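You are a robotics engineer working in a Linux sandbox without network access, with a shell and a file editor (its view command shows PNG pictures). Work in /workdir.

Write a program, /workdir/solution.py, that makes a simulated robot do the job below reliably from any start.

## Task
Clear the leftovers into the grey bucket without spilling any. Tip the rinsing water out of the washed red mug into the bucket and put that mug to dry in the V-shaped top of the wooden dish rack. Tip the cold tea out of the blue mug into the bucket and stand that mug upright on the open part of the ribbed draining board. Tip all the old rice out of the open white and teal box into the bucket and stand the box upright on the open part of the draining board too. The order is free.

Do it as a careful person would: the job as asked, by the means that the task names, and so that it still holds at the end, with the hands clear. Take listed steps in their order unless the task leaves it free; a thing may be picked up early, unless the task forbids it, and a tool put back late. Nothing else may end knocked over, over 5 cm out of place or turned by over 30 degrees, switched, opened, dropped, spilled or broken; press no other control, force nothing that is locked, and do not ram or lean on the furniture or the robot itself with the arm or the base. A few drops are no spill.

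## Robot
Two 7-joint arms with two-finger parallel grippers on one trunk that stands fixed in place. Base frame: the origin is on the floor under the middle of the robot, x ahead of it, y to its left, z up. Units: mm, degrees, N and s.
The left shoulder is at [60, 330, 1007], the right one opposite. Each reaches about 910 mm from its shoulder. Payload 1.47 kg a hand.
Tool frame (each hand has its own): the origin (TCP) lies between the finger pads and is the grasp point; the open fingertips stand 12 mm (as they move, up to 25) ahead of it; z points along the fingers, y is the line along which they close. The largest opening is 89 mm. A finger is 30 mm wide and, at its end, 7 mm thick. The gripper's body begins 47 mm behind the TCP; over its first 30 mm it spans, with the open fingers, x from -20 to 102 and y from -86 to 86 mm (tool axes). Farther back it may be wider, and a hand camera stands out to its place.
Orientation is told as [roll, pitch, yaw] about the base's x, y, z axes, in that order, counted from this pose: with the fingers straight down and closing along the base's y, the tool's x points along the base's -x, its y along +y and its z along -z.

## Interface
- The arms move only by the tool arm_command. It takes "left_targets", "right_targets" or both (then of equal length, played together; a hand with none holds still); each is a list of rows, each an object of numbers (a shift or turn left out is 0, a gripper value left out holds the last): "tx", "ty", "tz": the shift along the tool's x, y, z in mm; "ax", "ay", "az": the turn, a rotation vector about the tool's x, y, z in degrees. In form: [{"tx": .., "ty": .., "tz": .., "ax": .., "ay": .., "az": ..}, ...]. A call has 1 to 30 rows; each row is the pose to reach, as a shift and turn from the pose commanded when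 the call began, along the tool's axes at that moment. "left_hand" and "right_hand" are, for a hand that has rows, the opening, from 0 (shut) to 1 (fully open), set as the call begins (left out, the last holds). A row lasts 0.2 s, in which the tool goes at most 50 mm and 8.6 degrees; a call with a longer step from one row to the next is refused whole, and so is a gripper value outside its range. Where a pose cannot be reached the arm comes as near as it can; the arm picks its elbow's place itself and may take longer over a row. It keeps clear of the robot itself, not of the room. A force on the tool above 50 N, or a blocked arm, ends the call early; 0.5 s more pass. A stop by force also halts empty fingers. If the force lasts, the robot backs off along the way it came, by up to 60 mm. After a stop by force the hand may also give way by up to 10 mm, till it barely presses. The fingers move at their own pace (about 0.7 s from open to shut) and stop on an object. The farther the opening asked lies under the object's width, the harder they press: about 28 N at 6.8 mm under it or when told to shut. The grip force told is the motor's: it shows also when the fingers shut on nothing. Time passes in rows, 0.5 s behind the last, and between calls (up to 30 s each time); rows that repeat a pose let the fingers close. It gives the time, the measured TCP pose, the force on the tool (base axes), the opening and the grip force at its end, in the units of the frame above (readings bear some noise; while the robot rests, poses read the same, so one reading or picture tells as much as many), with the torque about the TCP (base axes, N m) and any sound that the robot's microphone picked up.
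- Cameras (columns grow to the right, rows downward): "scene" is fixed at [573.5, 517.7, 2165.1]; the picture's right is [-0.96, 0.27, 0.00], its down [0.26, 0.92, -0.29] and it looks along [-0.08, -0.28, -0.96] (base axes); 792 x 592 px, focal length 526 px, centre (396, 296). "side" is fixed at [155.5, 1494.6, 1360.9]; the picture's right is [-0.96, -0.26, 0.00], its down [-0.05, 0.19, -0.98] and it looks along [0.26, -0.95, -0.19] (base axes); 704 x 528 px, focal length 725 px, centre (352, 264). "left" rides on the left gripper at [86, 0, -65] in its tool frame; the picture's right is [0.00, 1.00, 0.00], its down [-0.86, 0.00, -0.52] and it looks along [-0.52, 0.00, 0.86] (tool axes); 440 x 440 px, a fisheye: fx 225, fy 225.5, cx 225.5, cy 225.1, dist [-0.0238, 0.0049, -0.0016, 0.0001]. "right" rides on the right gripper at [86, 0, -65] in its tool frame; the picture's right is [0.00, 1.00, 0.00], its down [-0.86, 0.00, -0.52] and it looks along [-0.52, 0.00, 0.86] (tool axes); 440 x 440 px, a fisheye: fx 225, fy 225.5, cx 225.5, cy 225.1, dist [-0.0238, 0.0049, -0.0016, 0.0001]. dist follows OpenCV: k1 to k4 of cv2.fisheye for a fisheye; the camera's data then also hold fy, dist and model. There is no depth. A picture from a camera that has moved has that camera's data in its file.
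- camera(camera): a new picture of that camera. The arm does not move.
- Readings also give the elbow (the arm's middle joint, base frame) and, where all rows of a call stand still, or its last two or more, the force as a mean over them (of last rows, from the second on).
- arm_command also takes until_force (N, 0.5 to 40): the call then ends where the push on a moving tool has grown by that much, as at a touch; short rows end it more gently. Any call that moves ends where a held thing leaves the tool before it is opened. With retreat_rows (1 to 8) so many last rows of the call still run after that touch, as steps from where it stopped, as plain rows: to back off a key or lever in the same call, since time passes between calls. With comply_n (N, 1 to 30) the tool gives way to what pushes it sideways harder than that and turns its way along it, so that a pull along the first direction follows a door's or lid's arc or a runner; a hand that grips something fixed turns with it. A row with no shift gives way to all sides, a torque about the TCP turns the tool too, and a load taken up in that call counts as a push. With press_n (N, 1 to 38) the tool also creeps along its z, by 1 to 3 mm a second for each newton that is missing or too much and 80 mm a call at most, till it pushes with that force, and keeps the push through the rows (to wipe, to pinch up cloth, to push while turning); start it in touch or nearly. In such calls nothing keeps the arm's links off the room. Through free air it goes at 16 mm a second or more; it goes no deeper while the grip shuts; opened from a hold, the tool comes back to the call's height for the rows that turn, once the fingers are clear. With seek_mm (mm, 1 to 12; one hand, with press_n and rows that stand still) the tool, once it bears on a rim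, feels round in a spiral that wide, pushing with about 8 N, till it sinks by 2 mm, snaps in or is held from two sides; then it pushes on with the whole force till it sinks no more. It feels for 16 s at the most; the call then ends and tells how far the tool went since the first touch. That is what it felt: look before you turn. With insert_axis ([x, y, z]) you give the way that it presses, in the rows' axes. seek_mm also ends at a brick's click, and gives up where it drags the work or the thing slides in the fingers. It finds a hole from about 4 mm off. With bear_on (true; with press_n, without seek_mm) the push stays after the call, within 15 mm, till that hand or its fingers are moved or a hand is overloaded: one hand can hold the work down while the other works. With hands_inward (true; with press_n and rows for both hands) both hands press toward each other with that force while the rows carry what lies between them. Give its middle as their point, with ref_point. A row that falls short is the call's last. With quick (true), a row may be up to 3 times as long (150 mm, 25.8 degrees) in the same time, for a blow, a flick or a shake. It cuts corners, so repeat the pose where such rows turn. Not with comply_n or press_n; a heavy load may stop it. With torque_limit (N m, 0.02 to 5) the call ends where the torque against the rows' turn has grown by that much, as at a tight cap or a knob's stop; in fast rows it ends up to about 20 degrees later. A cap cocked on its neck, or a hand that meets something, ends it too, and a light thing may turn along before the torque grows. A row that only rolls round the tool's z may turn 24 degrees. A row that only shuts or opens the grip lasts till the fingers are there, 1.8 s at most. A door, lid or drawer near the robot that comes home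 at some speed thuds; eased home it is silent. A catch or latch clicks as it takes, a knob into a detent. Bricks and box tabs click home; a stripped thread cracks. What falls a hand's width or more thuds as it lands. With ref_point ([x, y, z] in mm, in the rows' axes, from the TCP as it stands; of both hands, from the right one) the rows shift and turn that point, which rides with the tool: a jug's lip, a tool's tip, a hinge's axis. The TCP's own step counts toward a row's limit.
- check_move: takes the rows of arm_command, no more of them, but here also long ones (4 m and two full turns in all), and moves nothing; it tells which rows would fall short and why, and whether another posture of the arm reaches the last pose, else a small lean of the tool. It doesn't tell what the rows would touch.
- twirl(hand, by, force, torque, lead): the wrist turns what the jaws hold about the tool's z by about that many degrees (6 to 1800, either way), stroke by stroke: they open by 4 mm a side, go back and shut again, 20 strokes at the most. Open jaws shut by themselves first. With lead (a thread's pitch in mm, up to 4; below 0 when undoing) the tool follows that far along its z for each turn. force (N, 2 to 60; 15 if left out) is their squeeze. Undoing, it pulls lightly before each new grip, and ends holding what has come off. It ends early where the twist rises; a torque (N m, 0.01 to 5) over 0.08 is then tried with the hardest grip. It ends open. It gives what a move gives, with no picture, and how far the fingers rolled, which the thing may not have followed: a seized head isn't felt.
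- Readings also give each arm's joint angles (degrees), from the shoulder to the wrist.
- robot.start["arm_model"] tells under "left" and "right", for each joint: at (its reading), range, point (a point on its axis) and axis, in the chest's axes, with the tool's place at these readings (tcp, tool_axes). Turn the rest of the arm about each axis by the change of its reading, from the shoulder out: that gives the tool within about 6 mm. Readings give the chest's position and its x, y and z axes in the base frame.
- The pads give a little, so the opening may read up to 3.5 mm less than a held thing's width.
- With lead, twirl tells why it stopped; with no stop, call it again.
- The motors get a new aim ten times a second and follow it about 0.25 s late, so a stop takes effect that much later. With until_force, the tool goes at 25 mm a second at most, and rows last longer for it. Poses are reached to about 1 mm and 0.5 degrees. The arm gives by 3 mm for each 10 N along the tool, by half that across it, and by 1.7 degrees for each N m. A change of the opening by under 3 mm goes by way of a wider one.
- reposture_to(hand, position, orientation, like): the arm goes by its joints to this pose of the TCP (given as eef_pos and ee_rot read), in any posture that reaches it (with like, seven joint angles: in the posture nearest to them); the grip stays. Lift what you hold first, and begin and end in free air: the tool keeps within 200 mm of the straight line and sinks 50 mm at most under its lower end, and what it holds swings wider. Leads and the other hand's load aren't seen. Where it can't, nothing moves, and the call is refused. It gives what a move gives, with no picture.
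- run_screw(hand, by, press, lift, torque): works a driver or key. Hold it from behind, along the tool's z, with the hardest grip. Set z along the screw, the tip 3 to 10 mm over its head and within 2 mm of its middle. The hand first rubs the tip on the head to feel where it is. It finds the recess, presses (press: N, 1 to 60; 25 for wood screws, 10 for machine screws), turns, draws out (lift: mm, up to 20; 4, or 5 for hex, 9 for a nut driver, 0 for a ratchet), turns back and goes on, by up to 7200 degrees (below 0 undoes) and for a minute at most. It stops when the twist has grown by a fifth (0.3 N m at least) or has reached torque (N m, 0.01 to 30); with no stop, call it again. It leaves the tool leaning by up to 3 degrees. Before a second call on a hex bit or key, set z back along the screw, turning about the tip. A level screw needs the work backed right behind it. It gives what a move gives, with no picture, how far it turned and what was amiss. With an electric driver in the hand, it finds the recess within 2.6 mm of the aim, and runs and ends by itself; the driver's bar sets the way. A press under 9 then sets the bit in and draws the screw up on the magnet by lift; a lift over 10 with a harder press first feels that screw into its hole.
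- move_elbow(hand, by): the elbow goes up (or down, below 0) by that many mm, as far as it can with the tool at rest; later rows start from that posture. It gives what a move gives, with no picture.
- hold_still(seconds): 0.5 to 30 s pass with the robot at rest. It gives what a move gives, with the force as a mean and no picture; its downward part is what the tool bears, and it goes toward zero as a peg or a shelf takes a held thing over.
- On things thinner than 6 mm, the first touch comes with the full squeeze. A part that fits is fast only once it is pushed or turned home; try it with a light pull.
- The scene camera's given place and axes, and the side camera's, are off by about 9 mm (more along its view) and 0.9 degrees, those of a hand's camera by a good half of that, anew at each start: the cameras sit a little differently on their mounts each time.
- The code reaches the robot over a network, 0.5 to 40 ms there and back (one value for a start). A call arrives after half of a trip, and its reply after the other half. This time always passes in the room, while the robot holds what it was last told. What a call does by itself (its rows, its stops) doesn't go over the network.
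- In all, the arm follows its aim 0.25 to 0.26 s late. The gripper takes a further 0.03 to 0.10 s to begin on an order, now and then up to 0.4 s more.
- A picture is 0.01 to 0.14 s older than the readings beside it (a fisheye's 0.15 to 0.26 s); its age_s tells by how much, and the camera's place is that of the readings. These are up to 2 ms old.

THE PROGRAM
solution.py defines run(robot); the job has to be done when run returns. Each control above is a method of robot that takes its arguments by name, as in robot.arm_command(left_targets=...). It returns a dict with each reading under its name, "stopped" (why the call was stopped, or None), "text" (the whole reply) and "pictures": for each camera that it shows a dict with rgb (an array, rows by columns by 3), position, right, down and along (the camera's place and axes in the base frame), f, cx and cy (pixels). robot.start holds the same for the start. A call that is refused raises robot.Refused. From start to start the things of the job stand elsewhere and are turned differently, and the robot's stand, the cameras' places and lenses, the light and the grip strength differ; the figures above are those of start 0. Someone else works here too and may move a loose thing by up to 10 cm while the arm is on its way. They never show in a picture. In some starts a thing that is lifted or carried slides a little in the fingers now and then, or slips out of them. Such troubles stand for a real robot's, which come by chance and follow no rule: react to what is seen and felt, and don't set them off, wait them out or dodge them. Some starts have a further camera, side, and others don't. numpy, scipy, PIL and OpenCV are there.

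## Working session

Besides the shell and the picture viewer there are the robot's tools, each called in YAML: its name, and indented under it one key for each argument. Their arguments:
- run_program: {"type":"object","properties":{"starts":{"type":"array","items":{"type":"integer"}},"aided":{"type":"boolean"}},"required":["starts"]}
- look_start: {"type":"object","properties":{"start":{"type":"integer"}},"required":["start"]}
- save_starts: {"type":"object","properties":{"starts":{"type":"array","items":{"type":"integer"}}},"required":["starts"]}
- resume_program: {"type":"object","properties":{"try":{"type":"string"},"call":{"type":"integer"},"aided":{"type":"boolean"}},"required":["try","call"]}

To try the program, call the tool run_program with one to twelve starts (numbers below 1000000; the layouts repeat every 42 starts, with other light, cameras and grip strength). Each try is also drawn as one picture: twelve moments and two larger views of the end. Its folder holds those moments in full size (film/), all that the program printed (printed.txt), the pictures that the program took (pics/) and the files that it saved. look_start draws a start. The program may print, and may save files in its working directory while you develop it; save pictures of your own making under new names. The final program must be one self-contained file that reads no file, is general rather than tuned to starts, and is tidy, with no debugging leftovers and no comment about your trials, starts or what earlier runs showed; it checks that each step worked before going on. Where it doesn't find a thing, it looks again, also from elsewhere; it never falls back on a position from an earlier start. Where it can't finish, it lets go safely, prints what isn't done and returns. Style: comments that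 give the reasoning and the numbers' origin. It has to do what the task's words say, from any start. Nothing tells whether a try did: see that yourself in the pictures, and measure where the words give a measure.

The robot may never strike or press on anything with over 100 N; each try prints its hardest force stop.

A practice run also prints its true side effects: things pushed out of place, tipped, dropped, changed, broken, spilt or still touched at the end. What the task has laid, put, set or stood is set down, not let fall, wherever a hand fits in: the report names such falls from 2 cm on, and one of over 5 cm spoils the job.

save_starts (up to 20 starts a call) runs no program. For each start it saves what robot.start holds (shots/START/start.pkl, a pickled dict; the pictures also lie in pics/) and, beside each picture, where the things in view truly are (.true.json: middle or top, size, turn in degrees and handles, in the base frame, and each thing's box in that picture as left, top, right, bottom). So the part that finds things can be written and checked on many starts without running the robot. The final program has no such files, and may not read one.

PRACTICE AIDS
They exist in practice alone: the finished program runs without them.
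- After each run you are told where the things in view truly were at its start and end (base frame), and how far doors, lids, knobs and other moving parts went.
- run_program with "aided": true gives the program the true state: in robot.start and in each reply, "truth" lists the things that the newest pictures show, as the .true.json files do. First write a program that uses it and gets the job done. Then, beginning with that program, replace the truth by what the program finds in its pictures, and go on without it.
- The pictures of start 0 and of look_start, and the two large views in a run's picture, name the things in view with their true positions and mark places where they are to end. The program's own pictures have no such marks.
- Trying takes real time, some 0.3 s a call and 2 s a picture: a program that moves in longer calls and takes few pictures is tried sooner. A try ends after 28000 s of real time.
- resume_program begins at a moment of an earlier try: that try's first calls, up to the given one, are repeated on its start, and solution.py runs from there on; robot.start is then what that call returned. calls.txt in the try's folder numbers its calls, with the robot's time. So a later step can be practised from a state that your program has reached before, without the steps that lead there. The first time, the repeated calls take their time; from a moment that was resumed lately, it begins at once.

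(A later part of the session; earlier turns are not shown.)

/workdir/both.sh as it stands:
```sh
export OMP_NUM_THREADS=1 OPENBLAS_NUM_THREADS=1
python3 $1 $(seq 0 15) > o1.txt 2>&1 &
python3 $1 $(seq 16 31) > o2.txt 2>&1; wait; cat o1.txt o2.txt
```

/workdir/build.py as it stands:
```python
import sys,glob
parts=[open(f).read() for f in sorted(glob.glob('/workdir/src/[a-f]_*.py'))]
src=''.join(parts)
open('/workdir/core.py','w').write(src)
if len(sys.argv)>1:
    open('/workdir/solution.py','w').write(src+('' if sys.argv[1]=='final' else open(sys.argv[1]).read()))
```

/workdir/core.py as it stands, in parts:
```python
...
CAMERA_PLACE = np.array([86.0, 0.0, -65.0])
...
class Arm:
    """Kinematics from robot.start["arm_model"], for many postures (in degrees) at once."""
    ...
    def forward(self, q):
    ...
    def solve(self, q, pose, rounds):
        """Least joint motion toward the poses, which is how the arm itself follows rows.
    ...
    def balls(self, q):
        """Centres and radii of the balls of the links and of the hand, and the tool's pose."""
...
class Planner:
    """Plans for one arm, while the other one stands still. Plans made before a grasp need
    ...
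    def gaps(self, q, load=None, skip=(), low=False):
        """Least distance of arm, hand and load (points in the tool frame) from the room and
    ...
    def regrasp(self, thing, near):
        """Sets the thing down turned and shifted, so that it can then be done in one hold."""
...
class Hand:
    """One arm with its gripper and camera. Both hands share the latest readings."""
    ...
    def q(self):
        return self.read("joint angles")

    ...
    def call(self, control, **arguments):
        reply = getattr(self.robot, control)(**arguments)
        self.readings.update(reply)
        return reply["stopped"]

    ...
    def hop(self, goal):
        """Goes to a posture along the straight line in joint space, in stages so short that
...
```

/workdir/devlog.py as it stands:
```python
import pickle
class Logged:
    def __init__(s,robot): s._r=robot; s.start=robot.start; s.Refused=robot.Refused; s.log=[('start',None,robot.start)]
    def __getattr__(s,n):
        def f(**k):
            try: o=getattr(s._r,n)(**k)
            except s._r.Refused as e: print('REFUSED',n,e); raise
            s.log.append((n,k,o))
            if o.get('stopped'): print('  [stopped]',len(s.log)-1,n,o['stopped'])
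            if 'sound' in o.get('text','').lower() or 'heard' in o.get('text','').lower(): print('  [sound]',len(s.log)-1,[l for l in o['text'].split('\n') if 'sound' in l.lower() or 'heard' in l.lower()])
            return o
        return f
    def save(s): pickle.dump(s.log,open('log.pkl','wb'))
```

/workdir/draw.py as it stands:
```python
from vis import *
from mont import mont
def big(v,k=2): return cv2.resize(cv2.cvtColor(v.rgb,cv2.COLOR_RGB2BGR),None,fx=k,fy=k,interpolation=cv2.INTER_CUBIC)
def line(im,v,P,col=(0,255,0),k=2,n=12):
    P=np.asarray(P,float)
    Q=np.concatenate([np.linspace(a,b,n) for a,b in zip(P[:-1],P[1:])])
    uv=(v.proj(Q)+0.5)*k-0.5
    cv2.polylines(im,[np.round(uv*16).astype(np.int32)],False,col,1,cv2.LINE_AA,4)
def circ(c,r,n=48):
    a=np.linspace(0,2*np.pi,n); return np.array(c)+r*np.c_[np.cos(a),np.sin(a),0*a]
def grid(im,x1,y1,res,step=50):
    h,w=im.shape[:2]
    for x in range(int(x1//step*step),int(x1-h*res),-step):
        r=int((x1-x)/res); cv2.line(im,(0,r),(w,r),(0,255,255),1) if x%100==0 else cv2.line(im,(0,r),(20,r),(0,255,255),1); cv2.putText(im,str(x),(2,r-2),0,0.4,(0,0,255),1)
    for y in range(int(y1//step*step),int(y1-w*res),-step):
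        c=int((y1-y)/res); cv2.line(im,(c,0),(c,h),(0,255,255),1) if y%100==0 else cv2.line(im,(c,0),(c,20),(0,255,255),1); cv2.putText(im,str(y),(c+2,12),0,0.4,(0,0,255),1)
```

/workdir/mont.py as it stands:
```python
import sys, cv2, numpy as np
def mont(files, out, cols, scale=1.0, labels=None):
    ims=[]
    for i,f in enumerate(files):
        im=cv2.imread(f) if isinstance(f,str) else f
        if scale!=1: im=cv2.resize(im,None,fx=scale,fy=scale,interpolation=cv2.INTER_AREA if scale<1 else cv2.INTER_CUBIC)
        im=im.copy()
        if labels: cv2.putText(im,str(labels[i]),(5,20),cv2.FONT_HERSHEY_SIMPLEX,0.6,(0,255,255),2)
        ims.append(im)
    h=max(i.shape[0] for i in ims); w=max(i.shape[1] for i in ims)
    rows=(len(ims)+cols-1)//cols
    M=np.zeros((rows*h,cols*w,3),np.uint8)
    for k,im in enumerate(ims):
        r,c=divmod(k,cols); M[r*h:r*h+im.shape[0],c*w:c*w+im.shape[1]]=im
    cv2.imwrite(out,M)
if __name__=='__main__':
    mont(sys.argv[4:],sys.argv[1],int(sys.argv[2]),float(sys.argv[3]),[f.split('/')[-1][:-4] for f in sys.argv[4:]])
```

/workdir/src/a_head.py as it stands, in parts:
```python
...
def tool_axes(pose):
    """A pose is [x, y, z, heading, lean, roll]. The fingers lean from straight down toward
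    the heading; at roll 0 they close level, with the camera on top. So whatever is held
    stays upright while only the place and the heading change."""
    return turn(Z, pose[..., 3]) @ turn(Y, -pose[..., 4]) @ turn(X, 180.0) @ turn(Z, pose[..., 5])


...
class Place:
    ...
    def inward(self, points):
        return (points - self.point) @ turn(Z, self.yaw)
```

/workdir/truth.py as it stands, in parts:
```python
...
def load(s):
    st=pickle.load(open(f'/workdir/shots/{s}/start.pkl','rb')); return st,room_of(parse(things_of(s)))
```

```bash
cd /workdir; cat > t3.py <<'E'
import sys,time,core
from truth import *
np.set_printoptions(precision=1,suppress=True,linewidth=200)
PARK={'left':np.array([[-35,-35,0,110,0,125,0.]]),'right':np.array([[10,-45,0,120,0,120,0.]])}
def play(self,thing,ways,stages):
    ends=[0]; out=f'   n0={len(ways)}'
    for stage in stages:
        if len(ways): ways=getattr(self,stage)(thing,ways)
        ends.append(ways.path.shape[1]-1); out+=f' {stage}:{len(ways)}'+(f'({ways.margin.max():.2f})' if len(ways) else '')
    print(out); return ways,ends
Planner.play=play
for a in sys.argv[1:]:
    s,k=map(int,a.split(':'))
    st,room=load(s); arms={h:Arm(st,h) for h in PARK}; PL={}
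    for h,o in (('left','right'),('right','left')):
        c,r,tcp,_=arms[o].balls(PARK[o]); PL[h]=Planner(arms[h],room,(c[0],r),0.12)
    t=room.things[k]
    if k: room.things[0].place=None; room.things[0].done=True
    print(s,t.name,room.sink.inward(t.place.point),t.place.yaw,'rack',room.sink.inward(room.rack.point),room.rack.yaw,'K',room.sink.point)
    p=PL[t.hand].regrasp(t,PARK[t.hand][0])
E
python3 t3.py 4:0 5:0 7:0 10:0 11:0 12:0 23:0 8:1 17:1
```

```text
4 red mug [ 225.6 -599.2    0. ] -124.0 rack [ 305. -868.    0.] -4.7 K [252. 460. 904.]
   n0=1079 take:409(1.00) lift:315(1.00) to_bucket:400(0.92) tip:200(0.71) to_rack:48(0.71) lay:38(0.22)
   n0=113 take:56(1.00) hoist:0 shift:0 stand:0
5 red mug [ 301.2 -634.4    1. ] -34.0 rack [ 319. -871.    0.] -1.7 K [352. 460. 904.]
   n0=1324 take:455(1.00) lift:343(1.00) to_bucket:400(0.92) tip:200(0.71) to_rack:144(0.71) lay:123(0.22)
   n0=92 take:4(0.12) hoist:0 shift:0 stand:0
7 red mug [ 327.7 -552.9    0. ] -64.0 rack [ 328. -817.    0.] -2.7 K [302. 410. 904.]
   n0=1066 take:249(0.75) lift:174(0.75) to_bucket:238(0.75) tip:177(0.71) to_rack:134(0.71) lay:130(0.22)
   n0=94 take:48(0.63) hoist:0 shift:0 stand:0
10 red mug [ 280.4 -602.6    0. ] -76.0 rack [ 319. -871.    0.] -1.7 K [302. 410. 904.]
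   n0=1435 take:495(1.00) lift:374(1.00) to_bucket:400(0.92) tip:200(0.71) to_rack:75(0.71) lay:55(0.22)
   n0=142 take:83(1.00) hoist:0 shift:0 stand:0
11 red mug [ 178.9 -633.1    1. ] -18.0 rack [ 319. -871.    0.] -1.7 K [252. 410. 904.]
   n0=1391 take:508(1.00) lift:385(1.00) to_bucket:400(0.92) tip:200(0.71) to_rack:77(0.71) lay:71(0.22)
   n0=95 take:0 hoist:0 shift:0 stand:0
12 red mug [ 246.1 -631.6    0. ] 27.0 rack [ 319. -871.    0.] -1.7 K [302. 410. 904.]
   n0=1458 take:507(1.00) lift:383(1.00) to_bucket:400(0.92) tip:200(0.71) to_rack:75(0.71) lay:59(0.22)
   n0=87 take:0 hoist:0 shift:0 stand:0
23 red mug [ 174.3 -632.2    1. ] -149.0 rack [ 319. -871.    0.] -1.7 K [252. 460. 904.]
   n0=1182 take:440(1.00) lift:336(1.00) to_bucket:400(0.92) tip:200(0.71) to_rack:35(0.71) lay:32(0.22)
   n0=97 take:0 hoist:0 shift:0 stand:0
8 rice box [252. 196.   0.] 154.0 rack [ 319. -871.    0.] -1.7 K [302. 410. 904.]
   n0=1718 take:571(1.00) lift:400(1.00) to_bucket:400(0.92) tip:200(0.68) right:198(0.62) to_board:251(0.62) stand:156(0.62)
   n0=38 take:0 hoist:0 shift:0 stand:0
17 rice box [269. 195.   0.] -82.0 rack [ 319. -871.    0.] -1.7 K [302. 460. 904.]
   n0=1963 take:609(1.00) lift:400(1.00) to_bucket:400(0.92) tip:200(0.68) right:200(0.62) to_board:282(0.62) stand:216(0.62)
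   n0=14 take:0 hoist:0 shift:0 stand:0
```

```bash
cd /workdir
cat > t2.py <<'E'
from truth import *
from draw import *
from scipy.optimize import minimize
log=pickle.load(open('runs/008_start19/log.pkl','rb'))
ims=[]
for h in ('left','right'):
    P=[(o['pictures'][h],o) for t,k,o in log if h in o.get('pictures',{})]
    print(P[1][1].keys()); print({k:v for k,v in P[1][0].items() if k!='rgb'}); 
    P=[p for p,o in P if o[h+'_grip_width']>88]
    m=np.max([p['rgb'] for p in P],0); im=cv2.resize(cv2.cvtColor(np.uint8((m/255.)**0.6*255),cv2.COLOR_RGB2BGR)[250:410,50:400],None,fx=5,fy=5,interpolation=cv2.INTER_CUBIC); ims.append(im)
mont(ims,'v/a.png',1)
E
python3 t2.py
```

```text
dict_keys(['stopped', 'text', 'taken', 'truth', 'pictures'])
{'position': array([ 332.7,  514. , 1147.9]), 'right': array([ 9.33e-01, -3.60e-01, -8.00e-04]), 'down': array([-0.3446, -0.8926, -0.2909]), 'along': array([ 0.1039,  0.2717, -0.9568]), 'f': 225.0, 'cx': 225.5, 'cy': 225.1, 'fy': 225.5, 'dist': array([-0.0238,  0.0049, -0.0016,  0.0001]), 'model': 'fisheye', 'age_s': 0.191}Traceback (most recent call last):
  File "/workdir/t2.py", line 9, in <module>
    P=[p for p,o in P if o[h+'_grip_width']>88]
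                         ~^^^^^^^^^^^^^^^^^
KeyError: 'left_grip_width'
```

View /workdir/v/a.png

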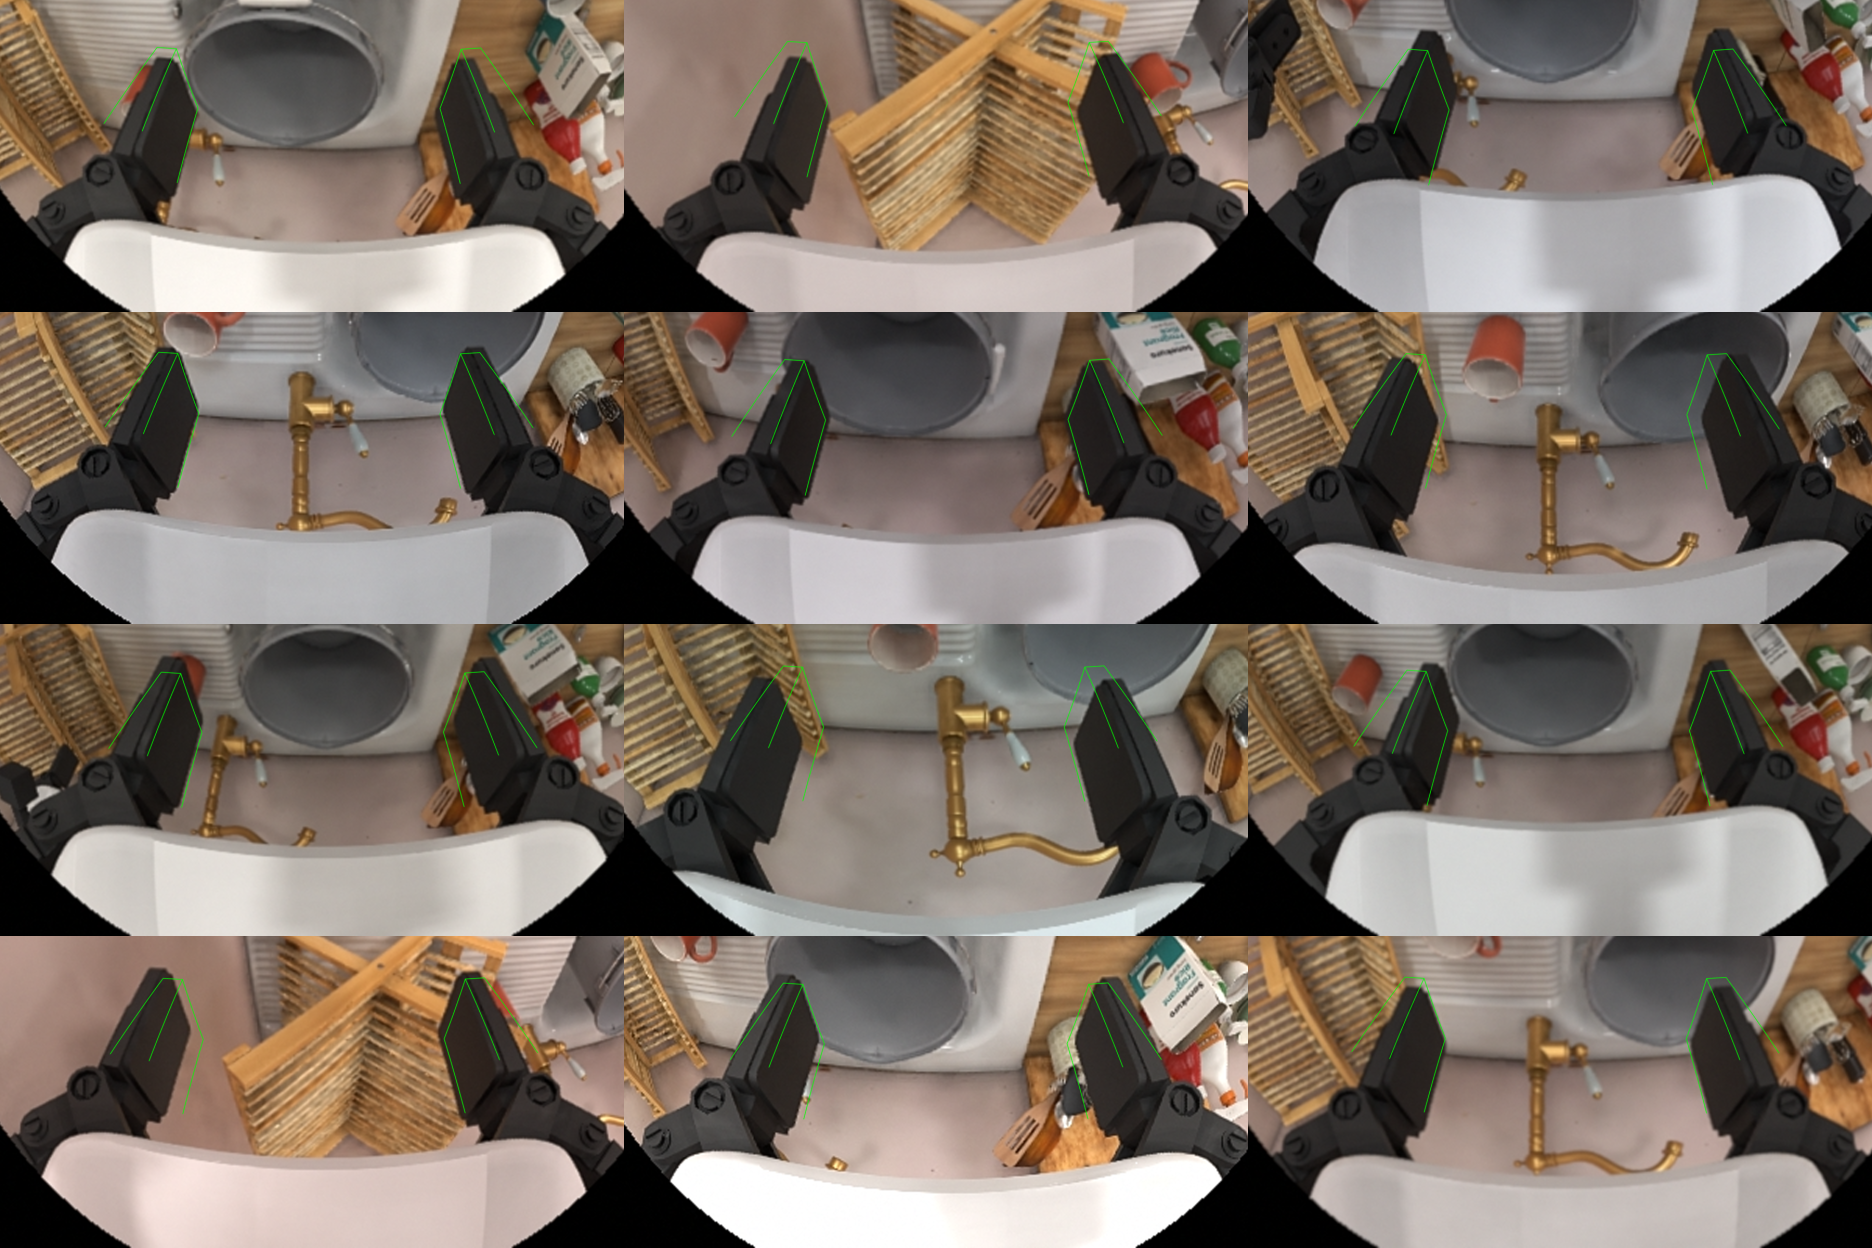

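```bash
cd /workdir; cat > t2.py <<'E'
from truth import *
np.set_printoptions(precision=0,suppress=True,linewidth=200)
SURVEY={'left':[(25,-10,78,113),(-5,-10,78,113),(-40,-20,85,115),(-35,-35,110,125)],'right':[(38,5,62,103),(20,15,48,117),(8,-20,78,92),(10,-45,120,120)]}
def Q(h): return np.array([[a,b,0,c,0,d,0.] for a,b,c,d in SURVEY[h]])
if __name__=='__main__':
  st,room=load(0)
  for h in SURVEY:
    arm=Arm(st,h); tcp,tool=arm.forward(Q(h))[:2]
    for p,R in zip(tcp,tool): print(h,p,'lean %.0f'%np.degrees(np.arccos(-R[2,2])),'cam',p+R@CAMERA_PLACE)
  for s in range(32):
    st,room=load(s); arms={h:Arm(st,h) for h in SURVEY}; q={h:np.array(st[h+'_joint angles']) for h in SURVEY}; out=f'{s:2d}'
    for h,o,goals in (('left','right',Q('left')[[2]]),('right','left',Q('right')[[0,1,2,3]]),('left','right',Q('left')[[1,0,3]])):
        c,r,_,_=arms[o].balls(q[o][None]); P=Planner(arms[h],room,(c[0],r),0)
        for g in goals:
            G=P.gaps(np.linspace(q[h],g,30)); out+=f' {h[0]}{G[0]:4.0f}>{G.min():4.0f}'; q[h]=g
    print(out)
E
python3 t2.py
```

```text
left [ 387.  177. 1257.] lean 1 cam [ 466.  140. 1320.]
left [ 420.  361. 1257.] lean 1 cam [ 507.  369. 1320.]
left [ 292.  524. 1268.] lean nan cam [ 358.  580. 1333.]
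left [ 202.  429. 1183.] lean 20 cam [ 286.  488. 1214.]
right [ 439.  -35. 1270.] lean 10 cam [ 497.   11. 1349.]
right [ 504. -169. 1254.] lean nan cam [ 585. -139. 1319.]
right [ 444. -276. 1372.] lean 30 cam [ 486. -271. 1471.]
right [ 208. -304. 1157.] lean 15 cam [ 306. -287. 1197.]
 0 l 135> 125 r  45>  45 r 152> 104 r 104> 104 r 113>  91 l 136> 136 l 140> 140 l 140> 112
 1 l  23>  23 r 142> 139 r 152> 112 r 112> 112 r 127>  85 l  71>  71 l 109> 109 l 140>  75
 2 l  60>  60 r 137> 137 r 152> 131 r 131> 131 r 171> 117 l 107> 107 l 140> 140 l 140> 112
 3 l  72>  71 r 135> 133 r 151> 112 r 112> 112 r 127>  85 l  71>  71 l 109> 109 l 140>  75
 4 l 129>  71 r 130> 130 r 151> 103 r 103> 103 r 113>  59 l  71>  71 l 110> 110 l 140>  75
 5 l 120> 116 r  24>  24 r 152> 104 r 104> 104 r 113>  91 l 136> 136 l 140> 140 l 140> 112
 6 l  53>  47 r 125> 125 r 151> 131 r 131> 131 r 163>  58 l 107> 107 l 140> 140 l 140> 112
 7 l 100> 100 r  15>  15 r 151> 102 r 102> 102 r 163> 107 l 107> 107 l 140> 140 l 140> 112
 8 l  62>  62 r 128> 128 r 152> 131 r 131> 131 r 163> 103 l 107> 107 l 140> 140 l 140> 112
 9 l  77>  71 r 126> 126 r 151> 105 r 105> 105 r 113>  61 l  71>  71 l 109> 109 l 140>  75
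10 l  98>  98 r 148> 145 r 151> 131 r 131> 131 r 163> 103 l 107> 107 l 140> 140 l 140> 112
11 l  95>  71 r 132> 132 r 152> 123 r 123> 123 r 127>  67 l  71>  71 l 109> 109 l 140>  75
12 l  69>  69 r 141> 136 r 152> 131 r 131> 131 r 163> 103 l 107> 107 l 140> 140 l 140> 101
13 l 120> 107 r 135> 135 r 151> 131 r 131> 131 r 163> 103 l 107> 107 l 140> 140 l 140> 112
14 l  81>  81 r 133> 133 r 152> 131 r 131> 131 r 163> 103 l 107> 107 l 140> 140 l 140> 112
15 l 101>  71 r 126> 126 r 152> 105 r 105> 105 r 113>  61 l  71>  71 l 109> 109 l 140>  75
16 l  37>  37 r 124> 124 r 152> 115 r 115> 115 r 127>  80 l  71>  71 l 109> 109 l 140>  75
17 l  82>  82 r 123> 123 r 151> 105 r 105> 105 r 113>  91 l 107> 107 l 140> 140 l 140> 112
18 l  90>  71 r 123> 123 r 151> 105 r 105> 105 r 113>  61 l  71>  71 l 109> 109 l 140>  75
19 l 105> 103 r 112> 112 r 152> 104 r 104> 104 r 113>  91 l 136> 136 l 140> 140 l 140> 112
20 l  27>  27 r 130> 124 r 152> 123 r 123> 123 r 127>  67 l  71>  71 l 109> 109 l 140>  75
21 l 126> 107 r 145> 145 r 152> 101 r 101> 101 r 113>  68 l 107> 107 l 140> 140 l 140> 112
22 l  44>  42 r 127> 127 r 152> 123 r 123> 123 r 127>  59 l  71>  71 l 109> 109 l 140>  75
23 l  62>  62 r 125> 125 r 151> 105 r 105> 105 r 113>  61 l  71>  71 l 109> 109 l 140>  75
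24 l 121>  71 r 139> 139 r 152> 123 r 123> 123 r 127>  67 l  71>  71 l 109> 109 l 140>  75
25 l  38>  38 r 138> 135 r 152> 131 r 131> 131 r 171>  73 l 107> 107 l 140> 140 l 140> 112
26 l  81>  74 r 126> 126 r 152> 106 r 106> 106 r 162> 124 l 136> 136 l 140> 140 l 140> 112
27 l  92>  92 r 132> 132 r 152> 105 r 105> 105 r 113>  91 l 107> 107 l 140> 140 l 140> 112
28 l  78>  71 r 126> 126 r 152>  98 r  98>  98 r 113>  51 l  71>  71 l 109> 109 l 140>  75
29 l 107>  94 r 148> 145 r 152> 115 r 115> 115 r 162>  62 l 107> 107 l 140> 140 l 140> 112
30 l  75>  75 r 128> 128 r 151> 104 r 104> 104 r 113>  91 l 107> 107 l 140> 140 l 140> 112
31 l  94>  94 r  46>  46 r 152> 104 r 104> 104 r 113>  91 l 135> 135 l 140> 140 l 140> 112/workdir/t2.py:9: RuntimeWarning: invalid value encountered in arccos
  for p,R in zip(tcp,tool): print(h,p,'lean %.0f'%np.degrees(np.arccos(-R[2,2])),'cam',p+R@CAMERA_PLACE)
```

```bash
cd /workdir; cat > t4.py <<'E'
from truth import *
np.set_printoptions(precision=0,suppress=True,linewidth=200)
st,room=load(0); arm=Arm(st,'right')
for r,z,l in [(270,1260,20),(300,1260,22),(340,1260,25),(380,1260,22),(450,1250,18),(360,1290,48),(300,1300,42),(200,1220,15),(230,1230,30)]:
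    pose=np.array([[60+r,-330,z,0,l,0.]]); q,m,f=arm.solve(np.array([[0,-20,0,90,0,90,0.]]),pose,30); print(r,z,l,q[0],m,f*100,pose[0,:3]+tool_axes(pose)[0]@CAMERA_PLACE-(60,-330,0))
E
python3 t4.py
```

```text
270 1260 20 [  0. -44.   0. 110.   0.  94.   0.] [0.] [44.] [ 329.    0. 1350.]
300 1260 22 [  0. -41.   0. 110.   0.  90.   0.] [0.] [43.] [ 355.    0. 1352.]
340 1260 25 [  0. -37.   0. 109.   0.  83.   0.] [0.] [41.] [ 390.    0. 1355.]
380 1260 22 [  0. -28.   0. 102.   0.  84.   0.] [0.] [39.] [ 435.    0. 1352.]
450 1250 18 [  0. -13.   0.  89.   0.  86.   0.] [0.] [33.] [ 512.    0. 1338.]
360 1290 48 [  0. -49.   0. 125.   0.  56.   0.] [0.] [44.] [ 369.    0. 1397.]
300 1300 42 [  0. -53.   0. 120.   0.  72.   0.] [0.] [44.] [ 320.    0. 1406.]
200 1220 15 [  0. -55.   0. 119.   0. 101.   0.] [0.] [49.] [ 266.    0. 1305.]
230 1230 30 [  0. -62.   0. 127.   0.  85.   0.] [0.] [48.] [ 272.    0. 1329.]
```

```bash
cd /workdir; cat > t2.py <<'E'
from truth import *
SURVEY={'left':[(25,-41,110,90),(-10,-28,102,84),(-45,-41,110,90),(-35,-55,119,101)],'right':[(38,-28,102,84),(22,-13,89,86),(8,-49,125,56),(10,-55,119,101)]}
def Q(h): return np.array([[a,b,0,c,0,d,0.] for a,b,c,d in SURVEY[h]])
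if __name__=='__main__':
  G=[]
  for s in range(32):
    st,room=load(s); arms={h:Arm(st,h) for h in SURVEY}; q={h:np.array(st[h+'_joint angles']) for h in SURVEY}; out=[]
    for h,o,goals in (('left','right',Q('left')[[2]]),('right','left',Q('right')[[0,1,2,3]]),('left','right',Q('left')[[0,1,3]])):
        c,r,_,_=arms[o].balls(q[o][None]); P=Planner(arms[h],room,(c[0],r),0)
        for g in goals:
            x=P.gaps(np.linspace(q[h],g,30)); out.append(x.min() if x.min()<x[0]-3 else 999); q[h]=g
    G.append(out)
  print(np.min(G,0))
E
python3 t2.py
cat > exp4.py <<'E'

import sys; sys.path.insert(0,'/workdir')
from devlog import Logged
SURVEY={'left':[(-45,-41,110,90),(25,-41,110,90),(-10,-28,102,84),(-35,-55,119,101)],'right':[(38,-28,102,84),(22,-13,89,86),(8,-49,125,56),(10,-55,119,101)]}
def run(robot):
    robot=Logged(robot); rd=dict(robot.start)
    H={h:Hand(robot,h,rd) for h in ('left','right')}
    try:
        for h,k in (('left',0),('right',0),('right',1),('right',2),('right',3),('left',1),('left',2),('left',3)):
            a,b,c,d=SURVEY[h][k]; H[h].hop(np.array([a,b,0,c,0,d,0.])); H[h].call('hold_still',seconds=0.6); robot.camera(camera=h)
    finally: robot.save()
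E
python3 build.py exp4.py
```

```text
[ 48.80479148  81.21039464  99.39019713  91.03671602  70.95402315
 999.         102.64555053  74.90830638]
```

run_program:
  starts: [0,5,7,8,11,12,17,28]
  aided: true

```text
start 0: the program ran to its end; ended at 33 s after 32 calls; force stops 0; side effects: none; picture: runs/009_start0/film.png
truly, at the start (base frame, mm): mug middle [684.0, -52.0, 951.0], turned 111.0 degrees; bucket middle [597.0, 191.0, 869.0], turned -90.0 degrees; dish rack top [671.0, -411.0, 1056.0], turned -90.0 degrees; mug middle [421.0, 595.0, 951.0], turned 140.0 degrees; draining board top [595.0, -115.0, 905.0], turned -90.0 degrees; fragrant rice box middle [573.0, 656.0, 989.0], turned 176.0 degrees; bucket handle middle [465.0, 191.0, 975.0], turned to 93.0 degrees (shut 93.0, open -93.0); dish rack middle [671.0, -419.0, 1049.0], turned -90.0 degrees; dish rack wing middle [676.0, -401.0, 1040.0], turned to -0.0 degrees (shut 72.0, open 0.0)
truly, at the end (base frame, mm): mug middle [684.0, -52.0, 951.0], turned 111.0 degrees; bucket middle [597.0, 191.0, 869.0], turned -90.0 degrees; dish rack top [671.0, -411.0, 1056.0], turned -90.0 degrees; mug middle [421.0, 595.0, 951.0], turned 140.0 degrees; draining board top [595.0, -115.0, 905.0], turned -90.0 degrees; fragrant rice box middle [573.0, 656.0, 989.0], turned 176.0 degrees; bucket handle middle [465.0, 191.0, 975.0], turned to 93.0 degrees (shut 93.0, open -93.0)
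truly, parts that move: bucket handle turns from 93 (shut) to -93 (open) degrees: 93 at the start, 93 to 93 on the way, 93 at the end; dish rack wing turns from 72 (shut) to 0 (open) degrees: -0 at the start, -0 to -0 on the way, -0 at the end; cup shelf turns from 85 (shut) to 0 (open) degrees: -0 at the start, -0 to -0 on the way, -0 at the end; tap spout turns from 0 (shut) to 40 (open) degrees: -0 at the start, -0 to -0 on the way, -0 at the end; tap lever turns from 0 (shut) to 30 (open) degrees: 0 at the start, 0 to 0 on the way, 0 at the end

start 5: the program ran to its end; ended at 33 s after 32 calls; force stops 0; side effects: none; picture: runs/009_start5/film.png
truly, at the start (base frame, mm): mug middle [669.0, -185.0, 953.0], turned -34.0 degrees; bucket middle [597.0, 191.0, 869.0], turned -90.0 degrees; dish rack top [671.0, -411.0, 1056.0], turned -90.0 degrees; mug middle [421.0, 535.0, 951.0], turned 99.0 degrees; draining board top [595.0, -115.0, 905.0], turned -90.0 degrees; fragrant rice box middle [548.0, 567.0, 989.0], turned -133.0 degrees; bucket handle middle [465.0, 191.0, 975.0], turned to 93.0 degrees (shut 93.0, open -93.0); dish rack middle [671.0, -419.0, 1049.0], turned -90.0 degrees; dish rack wing middle [676.0, -401.0, 1040.0], turned to -0.0 degrees (shut 72.0, open 0.0)
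truly, at the end (base frame, mm): mug middle [669.0, -185.0, 953.0], turned -34.0 degrees; bucket middle [597.0, 191.0, 869.0], turned -90.0 degrees; dish rack top [671.0, -411.0, 1056.0], turned -90.0 degrees; mug middle [421.0, 535.0, 951.0], turned 99.0 degrees; draining board top [595.0, -115.0, 905.0], turned -90.0 degrees; fragrant rice box middle [548.0, 567.0, 989.0], turned -133.0 degrees; bucket handle middle [465.0, 191.0, 975.0], turned to 93.0 degrees (shut 93.0, open -93.0)
truly, parts that move: bucket handle turns from 93 (shut) to -93 (open) degrees: 93 at the start, 93 to 93 on the way, 93 at the end; dish rack wing turns from 72 (shut) to 0 (open) degrees: -0 at the start, -0 to -0 on the way, -0 at the end; cup shelf turns from 85 (shut) to 0 (open) degrees: -0 at the start, -0 to -0 on the way, -0 at the end; tap spout turns from 0 (shut) to 40 (open) degrees: -0 at the start, -0 to -0 on the way, -0 at the end; tap lever turns from 0 (shut) to 30 (open) degrees: 0 at the start, 0 to 0 on the way, 0 at the end

start 7: the program ran to its end; ended at 32 s after 31 calls; force stops 0; side effects: none; picture: runs/009_start7/film.png
truly, at the start (base frame, mm): mug middle [638.0, -160.0, 952.0], turned -64.0 degrees; bucket middle [568.0, 127.0, 869.0], turned -89.0 degrees; dish rack top [630.0, -407.0, 1056.0], turned -91.0 degrees; mug middle [325.0, 555.0, 951.0], turned 45.0 degrees; draining board top [545.0, -165.0, 905.0], turned -90.0 degrees; fragrant rice box middle [551.0, 496.0, 989.0], turned -53.0 degrees; dish rack middle [630.0, -415.0, 1049.0], turned -91.0 degrees; dish rack wing middle [635.0, -397.0, 1040.0], turned to -0.0 degrees (shut 72.0, open 0.0); bucket handle middle [435.0, 124.0, 975.0], turned to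 93.0 degrees (shut 93.0, open -93.0)
truly, at the end (base frame, mm): mug middle [638.0, -160.0, 952.0], turned -64.0 degrees; bucket middle [568.0, 127.0, 869.0], turned -89.0 degrees; dish rack top [630.0, -407.0, 1056.0], turned -91.0 degrees; mug middle [325.0, 555.0, 951.0], turned 45.0 degrees; draining board top [545.0, -165.0, 905.0], turned -90.0 degrees; fragrant rice box middle [551.0, 496.0, 989.0], turned -53.0 degrees; dish rack middle [630.0, -415.0, 1049.0], turned -91.0 degrees; dish rack wing middle [635.0, -397.0, 1040.0], turned to -0.0 degrees (shut 72.0, open 0.0)
truly, parts that move: dish rack wing turns from 72 (shut) to 0 (open) degrees: -0 at the start, -0 to -0 on the way, -0 at the end; bucket handle turns from 93 (shut) to -93 (open) degrees: 93 at the start, 93 to 93 on the way, 93 at the end; soap dispenser pump slides from 0 (shut) to 13 (open) mm: -0 at the start, -0 to -0 on the way, -0 at the end; cup shelf turns from 85 (shut) to 0 (open) degrees: -0 at the start, -0 to -0 on the way, -0 at the end; tap spout turns from 0 (shut) to 40 (open) degrees: -0 at the start, -0 to -0 on the way, -0 at the end; tap lever turns from 0 (shut) to 30 (open) degrees: 0 at the start, 0 to 0 on the way, 0 at the end; tap heat collar turns from 0 (shut) to 70 (open) degrees: 0 at the start, 0 to 0 on the way, 0 at the end

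start 8: the program ran to its end; ended at 31 s after 31 calls; force stops 0; side effects: none; picture: runs/009_start8/film.png
truly, at the start (base frame, mm): mug middle [479.0, -154.0, 952.0], turned 43.0 degrees; bucket middle [547.0, 141.0, 869.0], turned -90.0 degrees; dish rack top [621.0, -461.0, 1056.0], turned -90.0 degrees; mug middle [336.0, 540.0, 951.0], turned -168.0 degrees; draining board top [545.0, -165.0, 905.0], turned -90.0 degrees; fragrant rice box middle [554.0, 606.0, 989.0], turned 154.0 degrees; bucket handle middle [414.0, 141.0, 975.0], turned to 93.0 degrees (shut 93.0, open -93.0); tap spout middle [714.0, -10.0, 1160.0], turned to -0.0 degrees (shut 0.0, open 40.0)
truly, at the end (base frame, mm): mug middle [479.0, -154.0, 952.0], turned 43.0 degrees; bucket middle [547.0, 141.0, 869.0], turned -90.0 degrees; dish rack top [621.0, -461.0, 1056.0], turned -90.0 degrees; mug middle [336.0, 540.0, 951.0], turned -168.0 degrees; draining board top [545.0, -165.0, 905.0], turned -90.0 degrees; fragrant rice box middle [554.0, 606.0, 989.0], turned 154.0 degrees; bucket handle middle [414.0, 141.0, 975.0], turned to 93.0 degrees (shut 93.0, open -93.0); dish rack wing middle [626.0, -451.0, 1040.0], turned to -0.0 degrees (shut 72.0, open 0.0); dish rack middle [621.0, -469.0, 1049.0], turned -90.0 degrees; cup shelf middle [629.0, -318.0, 965.0], turned to -0.0 degrees (shut 85.0, open 0.0)
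truly, parts that move: bucket handle turns from 93 (shut) to -93 (open) degrees: 93 at the start, 93 to 93 on the way, 93 at the end; tap spout turns from 0 (shut) to 40 (open) degrees: -0 at the start, -0 to -0 on the way, -0 at the end; soap dispenser pump slides from 0 (shut) to 13 (open) mm: -0 at the start, -0 to -0 on the way, -0 at the end; cup shelf turns from 85 (shut) to 0 (open) degrees: -0 at the start, -0 to -0 on the way, -0 at the end; dish rack wing turns from 72 (shut) to 0 (open) degrees: -0 at the start, -0 to -0 on the way, -0 at the end; tap lever turns from 0 (shut) to 30 (open) degrees: 0 at the start, 0 to 0 on the way, 0 at the end; tap heat collar turns from 0 (shut) to 70 (open) degrees: 0 at the start, 0 to 0 on the way, 0 at the end

start 11: the program ran to its end; ended at 30 s after 30 calls; force stops 0; side effects: none; picture: runs/009_start11/film.png
truly, at the start (base frame, mm): mug middle [449.0, -229.0, 953.0], turned -18.0 degrees; bucket middle [520.0, 145.0, 869.0], turned -3.0 degrees; dish rack top [571.0, -461.0, 1056.0], turned -90.0 degrees; mug middle [414.0, 491.0, 951.0], turned -106.0 degrees; draining board top [495.0, -165.0, 905.0], turned -90.0 degrees; fragrant rice box middle [274.0, 609.0, 989.0], turned 18.0 degrees; bucket handle middle [513.0, 12.0, 975.0], turned to 93.0 degrees (shut 93.0, open -93.0); tap spout middle [664.0, -10.0, 1160.0], turned to -0.0 degrees (shut 0.0, open 40.0); tap lever middle [681.0, 9.0, 1010.0], turned to 0.0 degrees (shut 0.0, open 30.0)
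truly, at the end (base frame, mm): mug middle [449.0, -229.0, 953.0], turned -18.0 degrees; bucket middle [520.0, 145.0, 869.0], turned -3.0 degrees; dish rack top [571.0, -461.0, 1056.0], turned -90.0 degrees; mug middle [414.0, 491.0, 951.0], turned -106.0 degrees; draining board top [495.0, -165.0, 905.0], turned -90.0 degrees; fragrant rice box middle [274.0, 609.0, 989.0], turned 18.0 degrees; dish rack wing middle [576.0, -451.0, 1040.0], turned to -0.0 degrees (shut 72.0, open 0.0); dish rack middle [571.0, -469.0, 1049.0], turned -90.0 degrees; cup shelf middle [579.0, -318.0, 965.0], turned to -0.0 degrees (shut 85.0, open 0.0); teaspoon middle [400.0, 685.0, 911.0], turned 5.0 degrees
truly, parts that move: bucket handle turns from 93 (shut) to -93 (open) degrees: 93 at the start, 93 to 93 on the way, 93 at the end; tap spout turns from 0 (shut) to 40 (open) degrees: -0 at the start, -0 to -0 on the way, -0 at the end; tap lever turns from 0 (shut) to 30 (open) degrees: 0 at the start, 0 to 0 on the way, 0 at the end; soap dispenser pump slides from 0 (shut) to 13 (open) mm: -0 at the start, -0 to -0 on the way, -0 at the end; tap heat collar turns from 0 (shut) to 70 (open) degrees: 0 at the start, 0 to 0 on the way, 0 at the end; cup shelf turns from 85 (shut) to 0 (open) degrees: -0 at the start, -0 to -0 on the way, -0 at the end; dish rack wing turns from 72 (shut) to 0 (open) degrees: -0 at the start, -0 to -0 on the way, -0 at the end; pepper mill head turns from 0 (shut) to 360 (open) degrees: -0 at the start, -0 to -0 on the way, -0 at the end

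start 12: the program ran to its end; ended at 32 s after 30 calls; force stops 0; side effects: none; picture: runs/009_start12/film.png
truly, at the start (base frame, mm): mug middle [565.0, -213.0, 953.0], turned 27.0 degrees; bucket middle [547.0, 141.0, 869.0], turned -90.0 degrees; dish rack top [621.0, -461.0, 1056.0], turned -90.0 degrees; mug middle [412.0, 577.0, 951.0], turned -23.0 degrees; draining board top [545.0, -165.0, 905.0], turned -90.0 degrees; fragrant rice box middle [325.0, 437.0, 989.0], turned -4.0 degrees; bucket handle middle [414.0, 141.0, 975.0], turned to 93.0 degrees (shut 93.0, open -93.0); tap spout middle [714.0, -10.0, 1160.0], turned to -0.0 degrees (shut 0.0, open 40.0)
truly, at the end (base frame, mm): mug middle [565.0, -213.0, 953.0], turned 27.0 degrees; bucket middle [547.0, 141.0, 869.0], turned -90.0 degrees; dish rack top [621.0, -461.0, 1056.0], turned -90.0 degrees; mug middle [412.0, 577.0, 951.0], turned -23.0 degrees; draining board top [545.0, -165.0, 905.0], turned -90.0 degrees; fragrant rice box middle [325.0, 437.0, 989.0], turned -4.0 degrees; bucket handle middle [414.0, 141.0, 975.0], turned to 93.0 degrees (shut 93.0, open -93.0); dish rack wing middle [626.0, -451.0, 1040.0], turned to -0.0 degrees (shut 72.0, open 0.0); dish rack middle [621.0, -469.0, 1049.0], turned -90.0 degrees
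truly, parts that move: bucket handle turns from 93 (shut) to -93 (open) degrees: 93 at the start, 93 to 93 on the way, 93 at the end; tap spout turns from 0 (shut) to 40 (open) degrees: -0 at the start, -0 to -0 on the way, -0 at the end; soap dispenser pump slides from 0 (shut) to 13 (open) mm: -0 at the start, -0 to -0 on the way, -0 at the end; cup shelf turns from 85 (shut) to 0 (open) degrees: -0 at the start, -0 to -0 on the way, -0 at the end; dish rack wing turns from 72 (shut) to 0 (open) degrees: -0 at the start, -0 to -0 on the way, -0 at the end; tap lever turns from 0 (shut) to 30 (open) degrees: 0 at the start, 0 to 0 on the way, 0 at the end; tap heat collar turns from 0 (shut) to 70 (open) degrees: 0 at the start, 0 to 0 on the way, 0 at the end

start 17: the program ran to its end; ended at 30 s after 29 calls; force stops 0; side effects: none; picture: runs/009_start17/film.png
truly, at the start (base frame, mm): mug middle [622.0, -86.0, 952.0], turned -89.0 degrees; bucket middle [547.0, 191.0, 869.0], turned -90.0 degrees; dish rack top [621.0, -411.0, 1056.0], turned -90.0 degrees; mug middle [349.0, 589.0, 951.0], turned 118.0 degrees; draining board top [545.0, -115.0, 905.0], turned -90.0 degrees; fragrant rice box middle [571.0, 655.0, 989.0], turned -82.0 degrees; bucket handle middle [415.0, 191.0, 975.0], turned to 93.0 degrees (shut 93.0, open -93.0); tap spout middle [714.0, 40.0, 1160.0], turned to -0.0 degrees (shut 0.0, open 40.0); small whisk middle [701.0, 532.0, 1004.0], turned -69.0 degrees; table spoon middle [701.0, 543.0, 990.0], turned 129.0 degrees
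truly, at the end (base frame, mm): mug middle [622.0, -86.0, 952.0], turned -89.0 degrees; bucket middle [547.0, 191.0, 869.0], turned -90.0 degrees; dish rack top [621.0, -411.0, 1056.0], turned -90.0 degrees; mug middle [349.0, 589.0, 951.0], turned 118.0 degrees; draining board top [545.0, -115.0, 905.0], turned -90.0 degrees; fragrant rice box middle [571.0, 655.0, 989.0], turned -82.0 degrees; bucket handle middle [415.0, 191.0, 975.0], turned to 93.0 degrees (shut 93.0, open -93.0); dish rack middle [621.0, -419.0, 1049.0], turned -90.0 degrees; dish rack wing middle [626.0, -401.0, 1040.0], turned to -0.0 degrees (shut 72.0, open 0.0)
truly, parts that move: bucket handle turns from 93 (shut) to -93 (open) degrees: 93 at the start, 93 to 93 on the way, 93 at the end; tap spout turns from 0 (shut) to 40 (open) degrees: -0 at the start, -0 to -0 on the way, -0 at the end; soap dispenser pump slides from 0 (shut) to 13 (open) mm: -0 at the start, -0 to -0 on the way, -0 at the end; cup shelf turns from 85 (shut) to 0 (open) degrees: -0 at the start, -0 to -0 on the way, -0 at the end; dish rack wing turns from 72 (shut) to 0 (open) degrees: -0 at the start, -0 to -0 on the way, -0 at the end; tap lever turns from 0 (shut) to 30 (open) degrees: 0 at the start, 0 to 0 on the way, 0 at the end; tap heat collar turns from 0 (shut) to 70 (open) degrees: 0 at the start, 0 to 0 on the way, 0 at the end

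start 28: the program ran to its end; ended at 30 s after 30 calls; force stops 0; side effects: none; picture: runs/009_start28/film.png
truly, at the start (base frame, mm): mug middle [573.0, -106.0, 952.0], turned -161.0 degrees; bucket middle [497.0, 191.0, 869.0], turned -90.0 degrees; dish rack top [576.0, -385.0, 1056.0], turned -82.0 degrees; mug middle [380.0, 550.0, 951.0], turned -84.0 degrees; draining board top [495.0, -115.0, 905.0], turned -90.0 degrees; fragrant rice box middle [503.0, 518.0, 989.0], turned -180.0 degrees; bucket handle middle [365.0, 191.0, 975.0], turned to 93.0 degrees (shut 93.0, open -93.0); tap spout middle [664.0, 40.0, 1160.0], turned to -0.0 degrees (shut 0.0, open 40.0); cup shelf middle [563.0, -243.0, 965.0], turned to -0.0 degrees (shut 85.0, open 0.0); tap lever middle [681.0, 59.0, 1010.0], turned to 0.0 degrees (shut 0.0, open 30.0)
truly, at the end (base frame, mm): mug middle [573.0, -106.0, 952.0], turned -161.0 degrees; bucket middle [497.0, 191.0, 869.0], turned -90.0 degrees; dish rack top [576.0, -385.0, 1056.0], turned -82.0 degrees; mug middle [380.0, 550.0, 951.0], turned -84.0 degrees; draining board top [495.0, -115.0, 905.0], turned -90.0 degrees; fragrant rice box middle [503.0, 518.0, 989.0], turned -180.0 degrees; dish rack wing middle [579.0, -374.0, 1040.0], turned to -0.0 degrees (shut 72.0, open 0.0); dish rack middle [577.0, -393.0, 1049.0], turned -82.0 degrees; bucket handle middle [365.0, 191.0, 975.0], turned to 93.0 degrees (shut 93.0, open -93.0); cup shelf middle [563.0, -243.0, 965.0], turned to -0.0 degrees (shut 85.0, open 0.0)
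truly, parts that move: bucket handle turns from 93 (shut) to -93 (open) degrees: 93 at the start, 93 to 93 on the way, 93 at the end; tap spout turns from 0 (shut) to 40 (open) degrees: -0 at the start, -0 to -0 on the way, -0 at the end; cup shelf turns from 85 (shut) to 0 (open) degrees: -0 at the start, -0 to -0 on the way, -0 at the end; tap lever turns from 0 (shut) to 30 (open) degrees: 0 at the start, 0 to 0 on the way, 0 at the end; soap dispenser pump slides from 0 (shut) to 13 (open) mm: -0 at the start, -0 to -0 on the way, -0 at the end; tap heat collar turns from 0 (shut) to 70 (open) degrees: 0 at the start, 0 to 0 on the way, 0 at the end; dish rack wing turns from 72 (shut) to 0 (open) degrees: -0 at the start, -0 to -0 on the way, -0 at the end
```

```bash
cd /workdir; python3 mont.py v/a.png 4 1 $(ls runs/009_start12/pics/*.png | grep -v 000_) $(ls runs/009_start17/pics/*.png | grep -v 000_)
```

```text
(no output)
```

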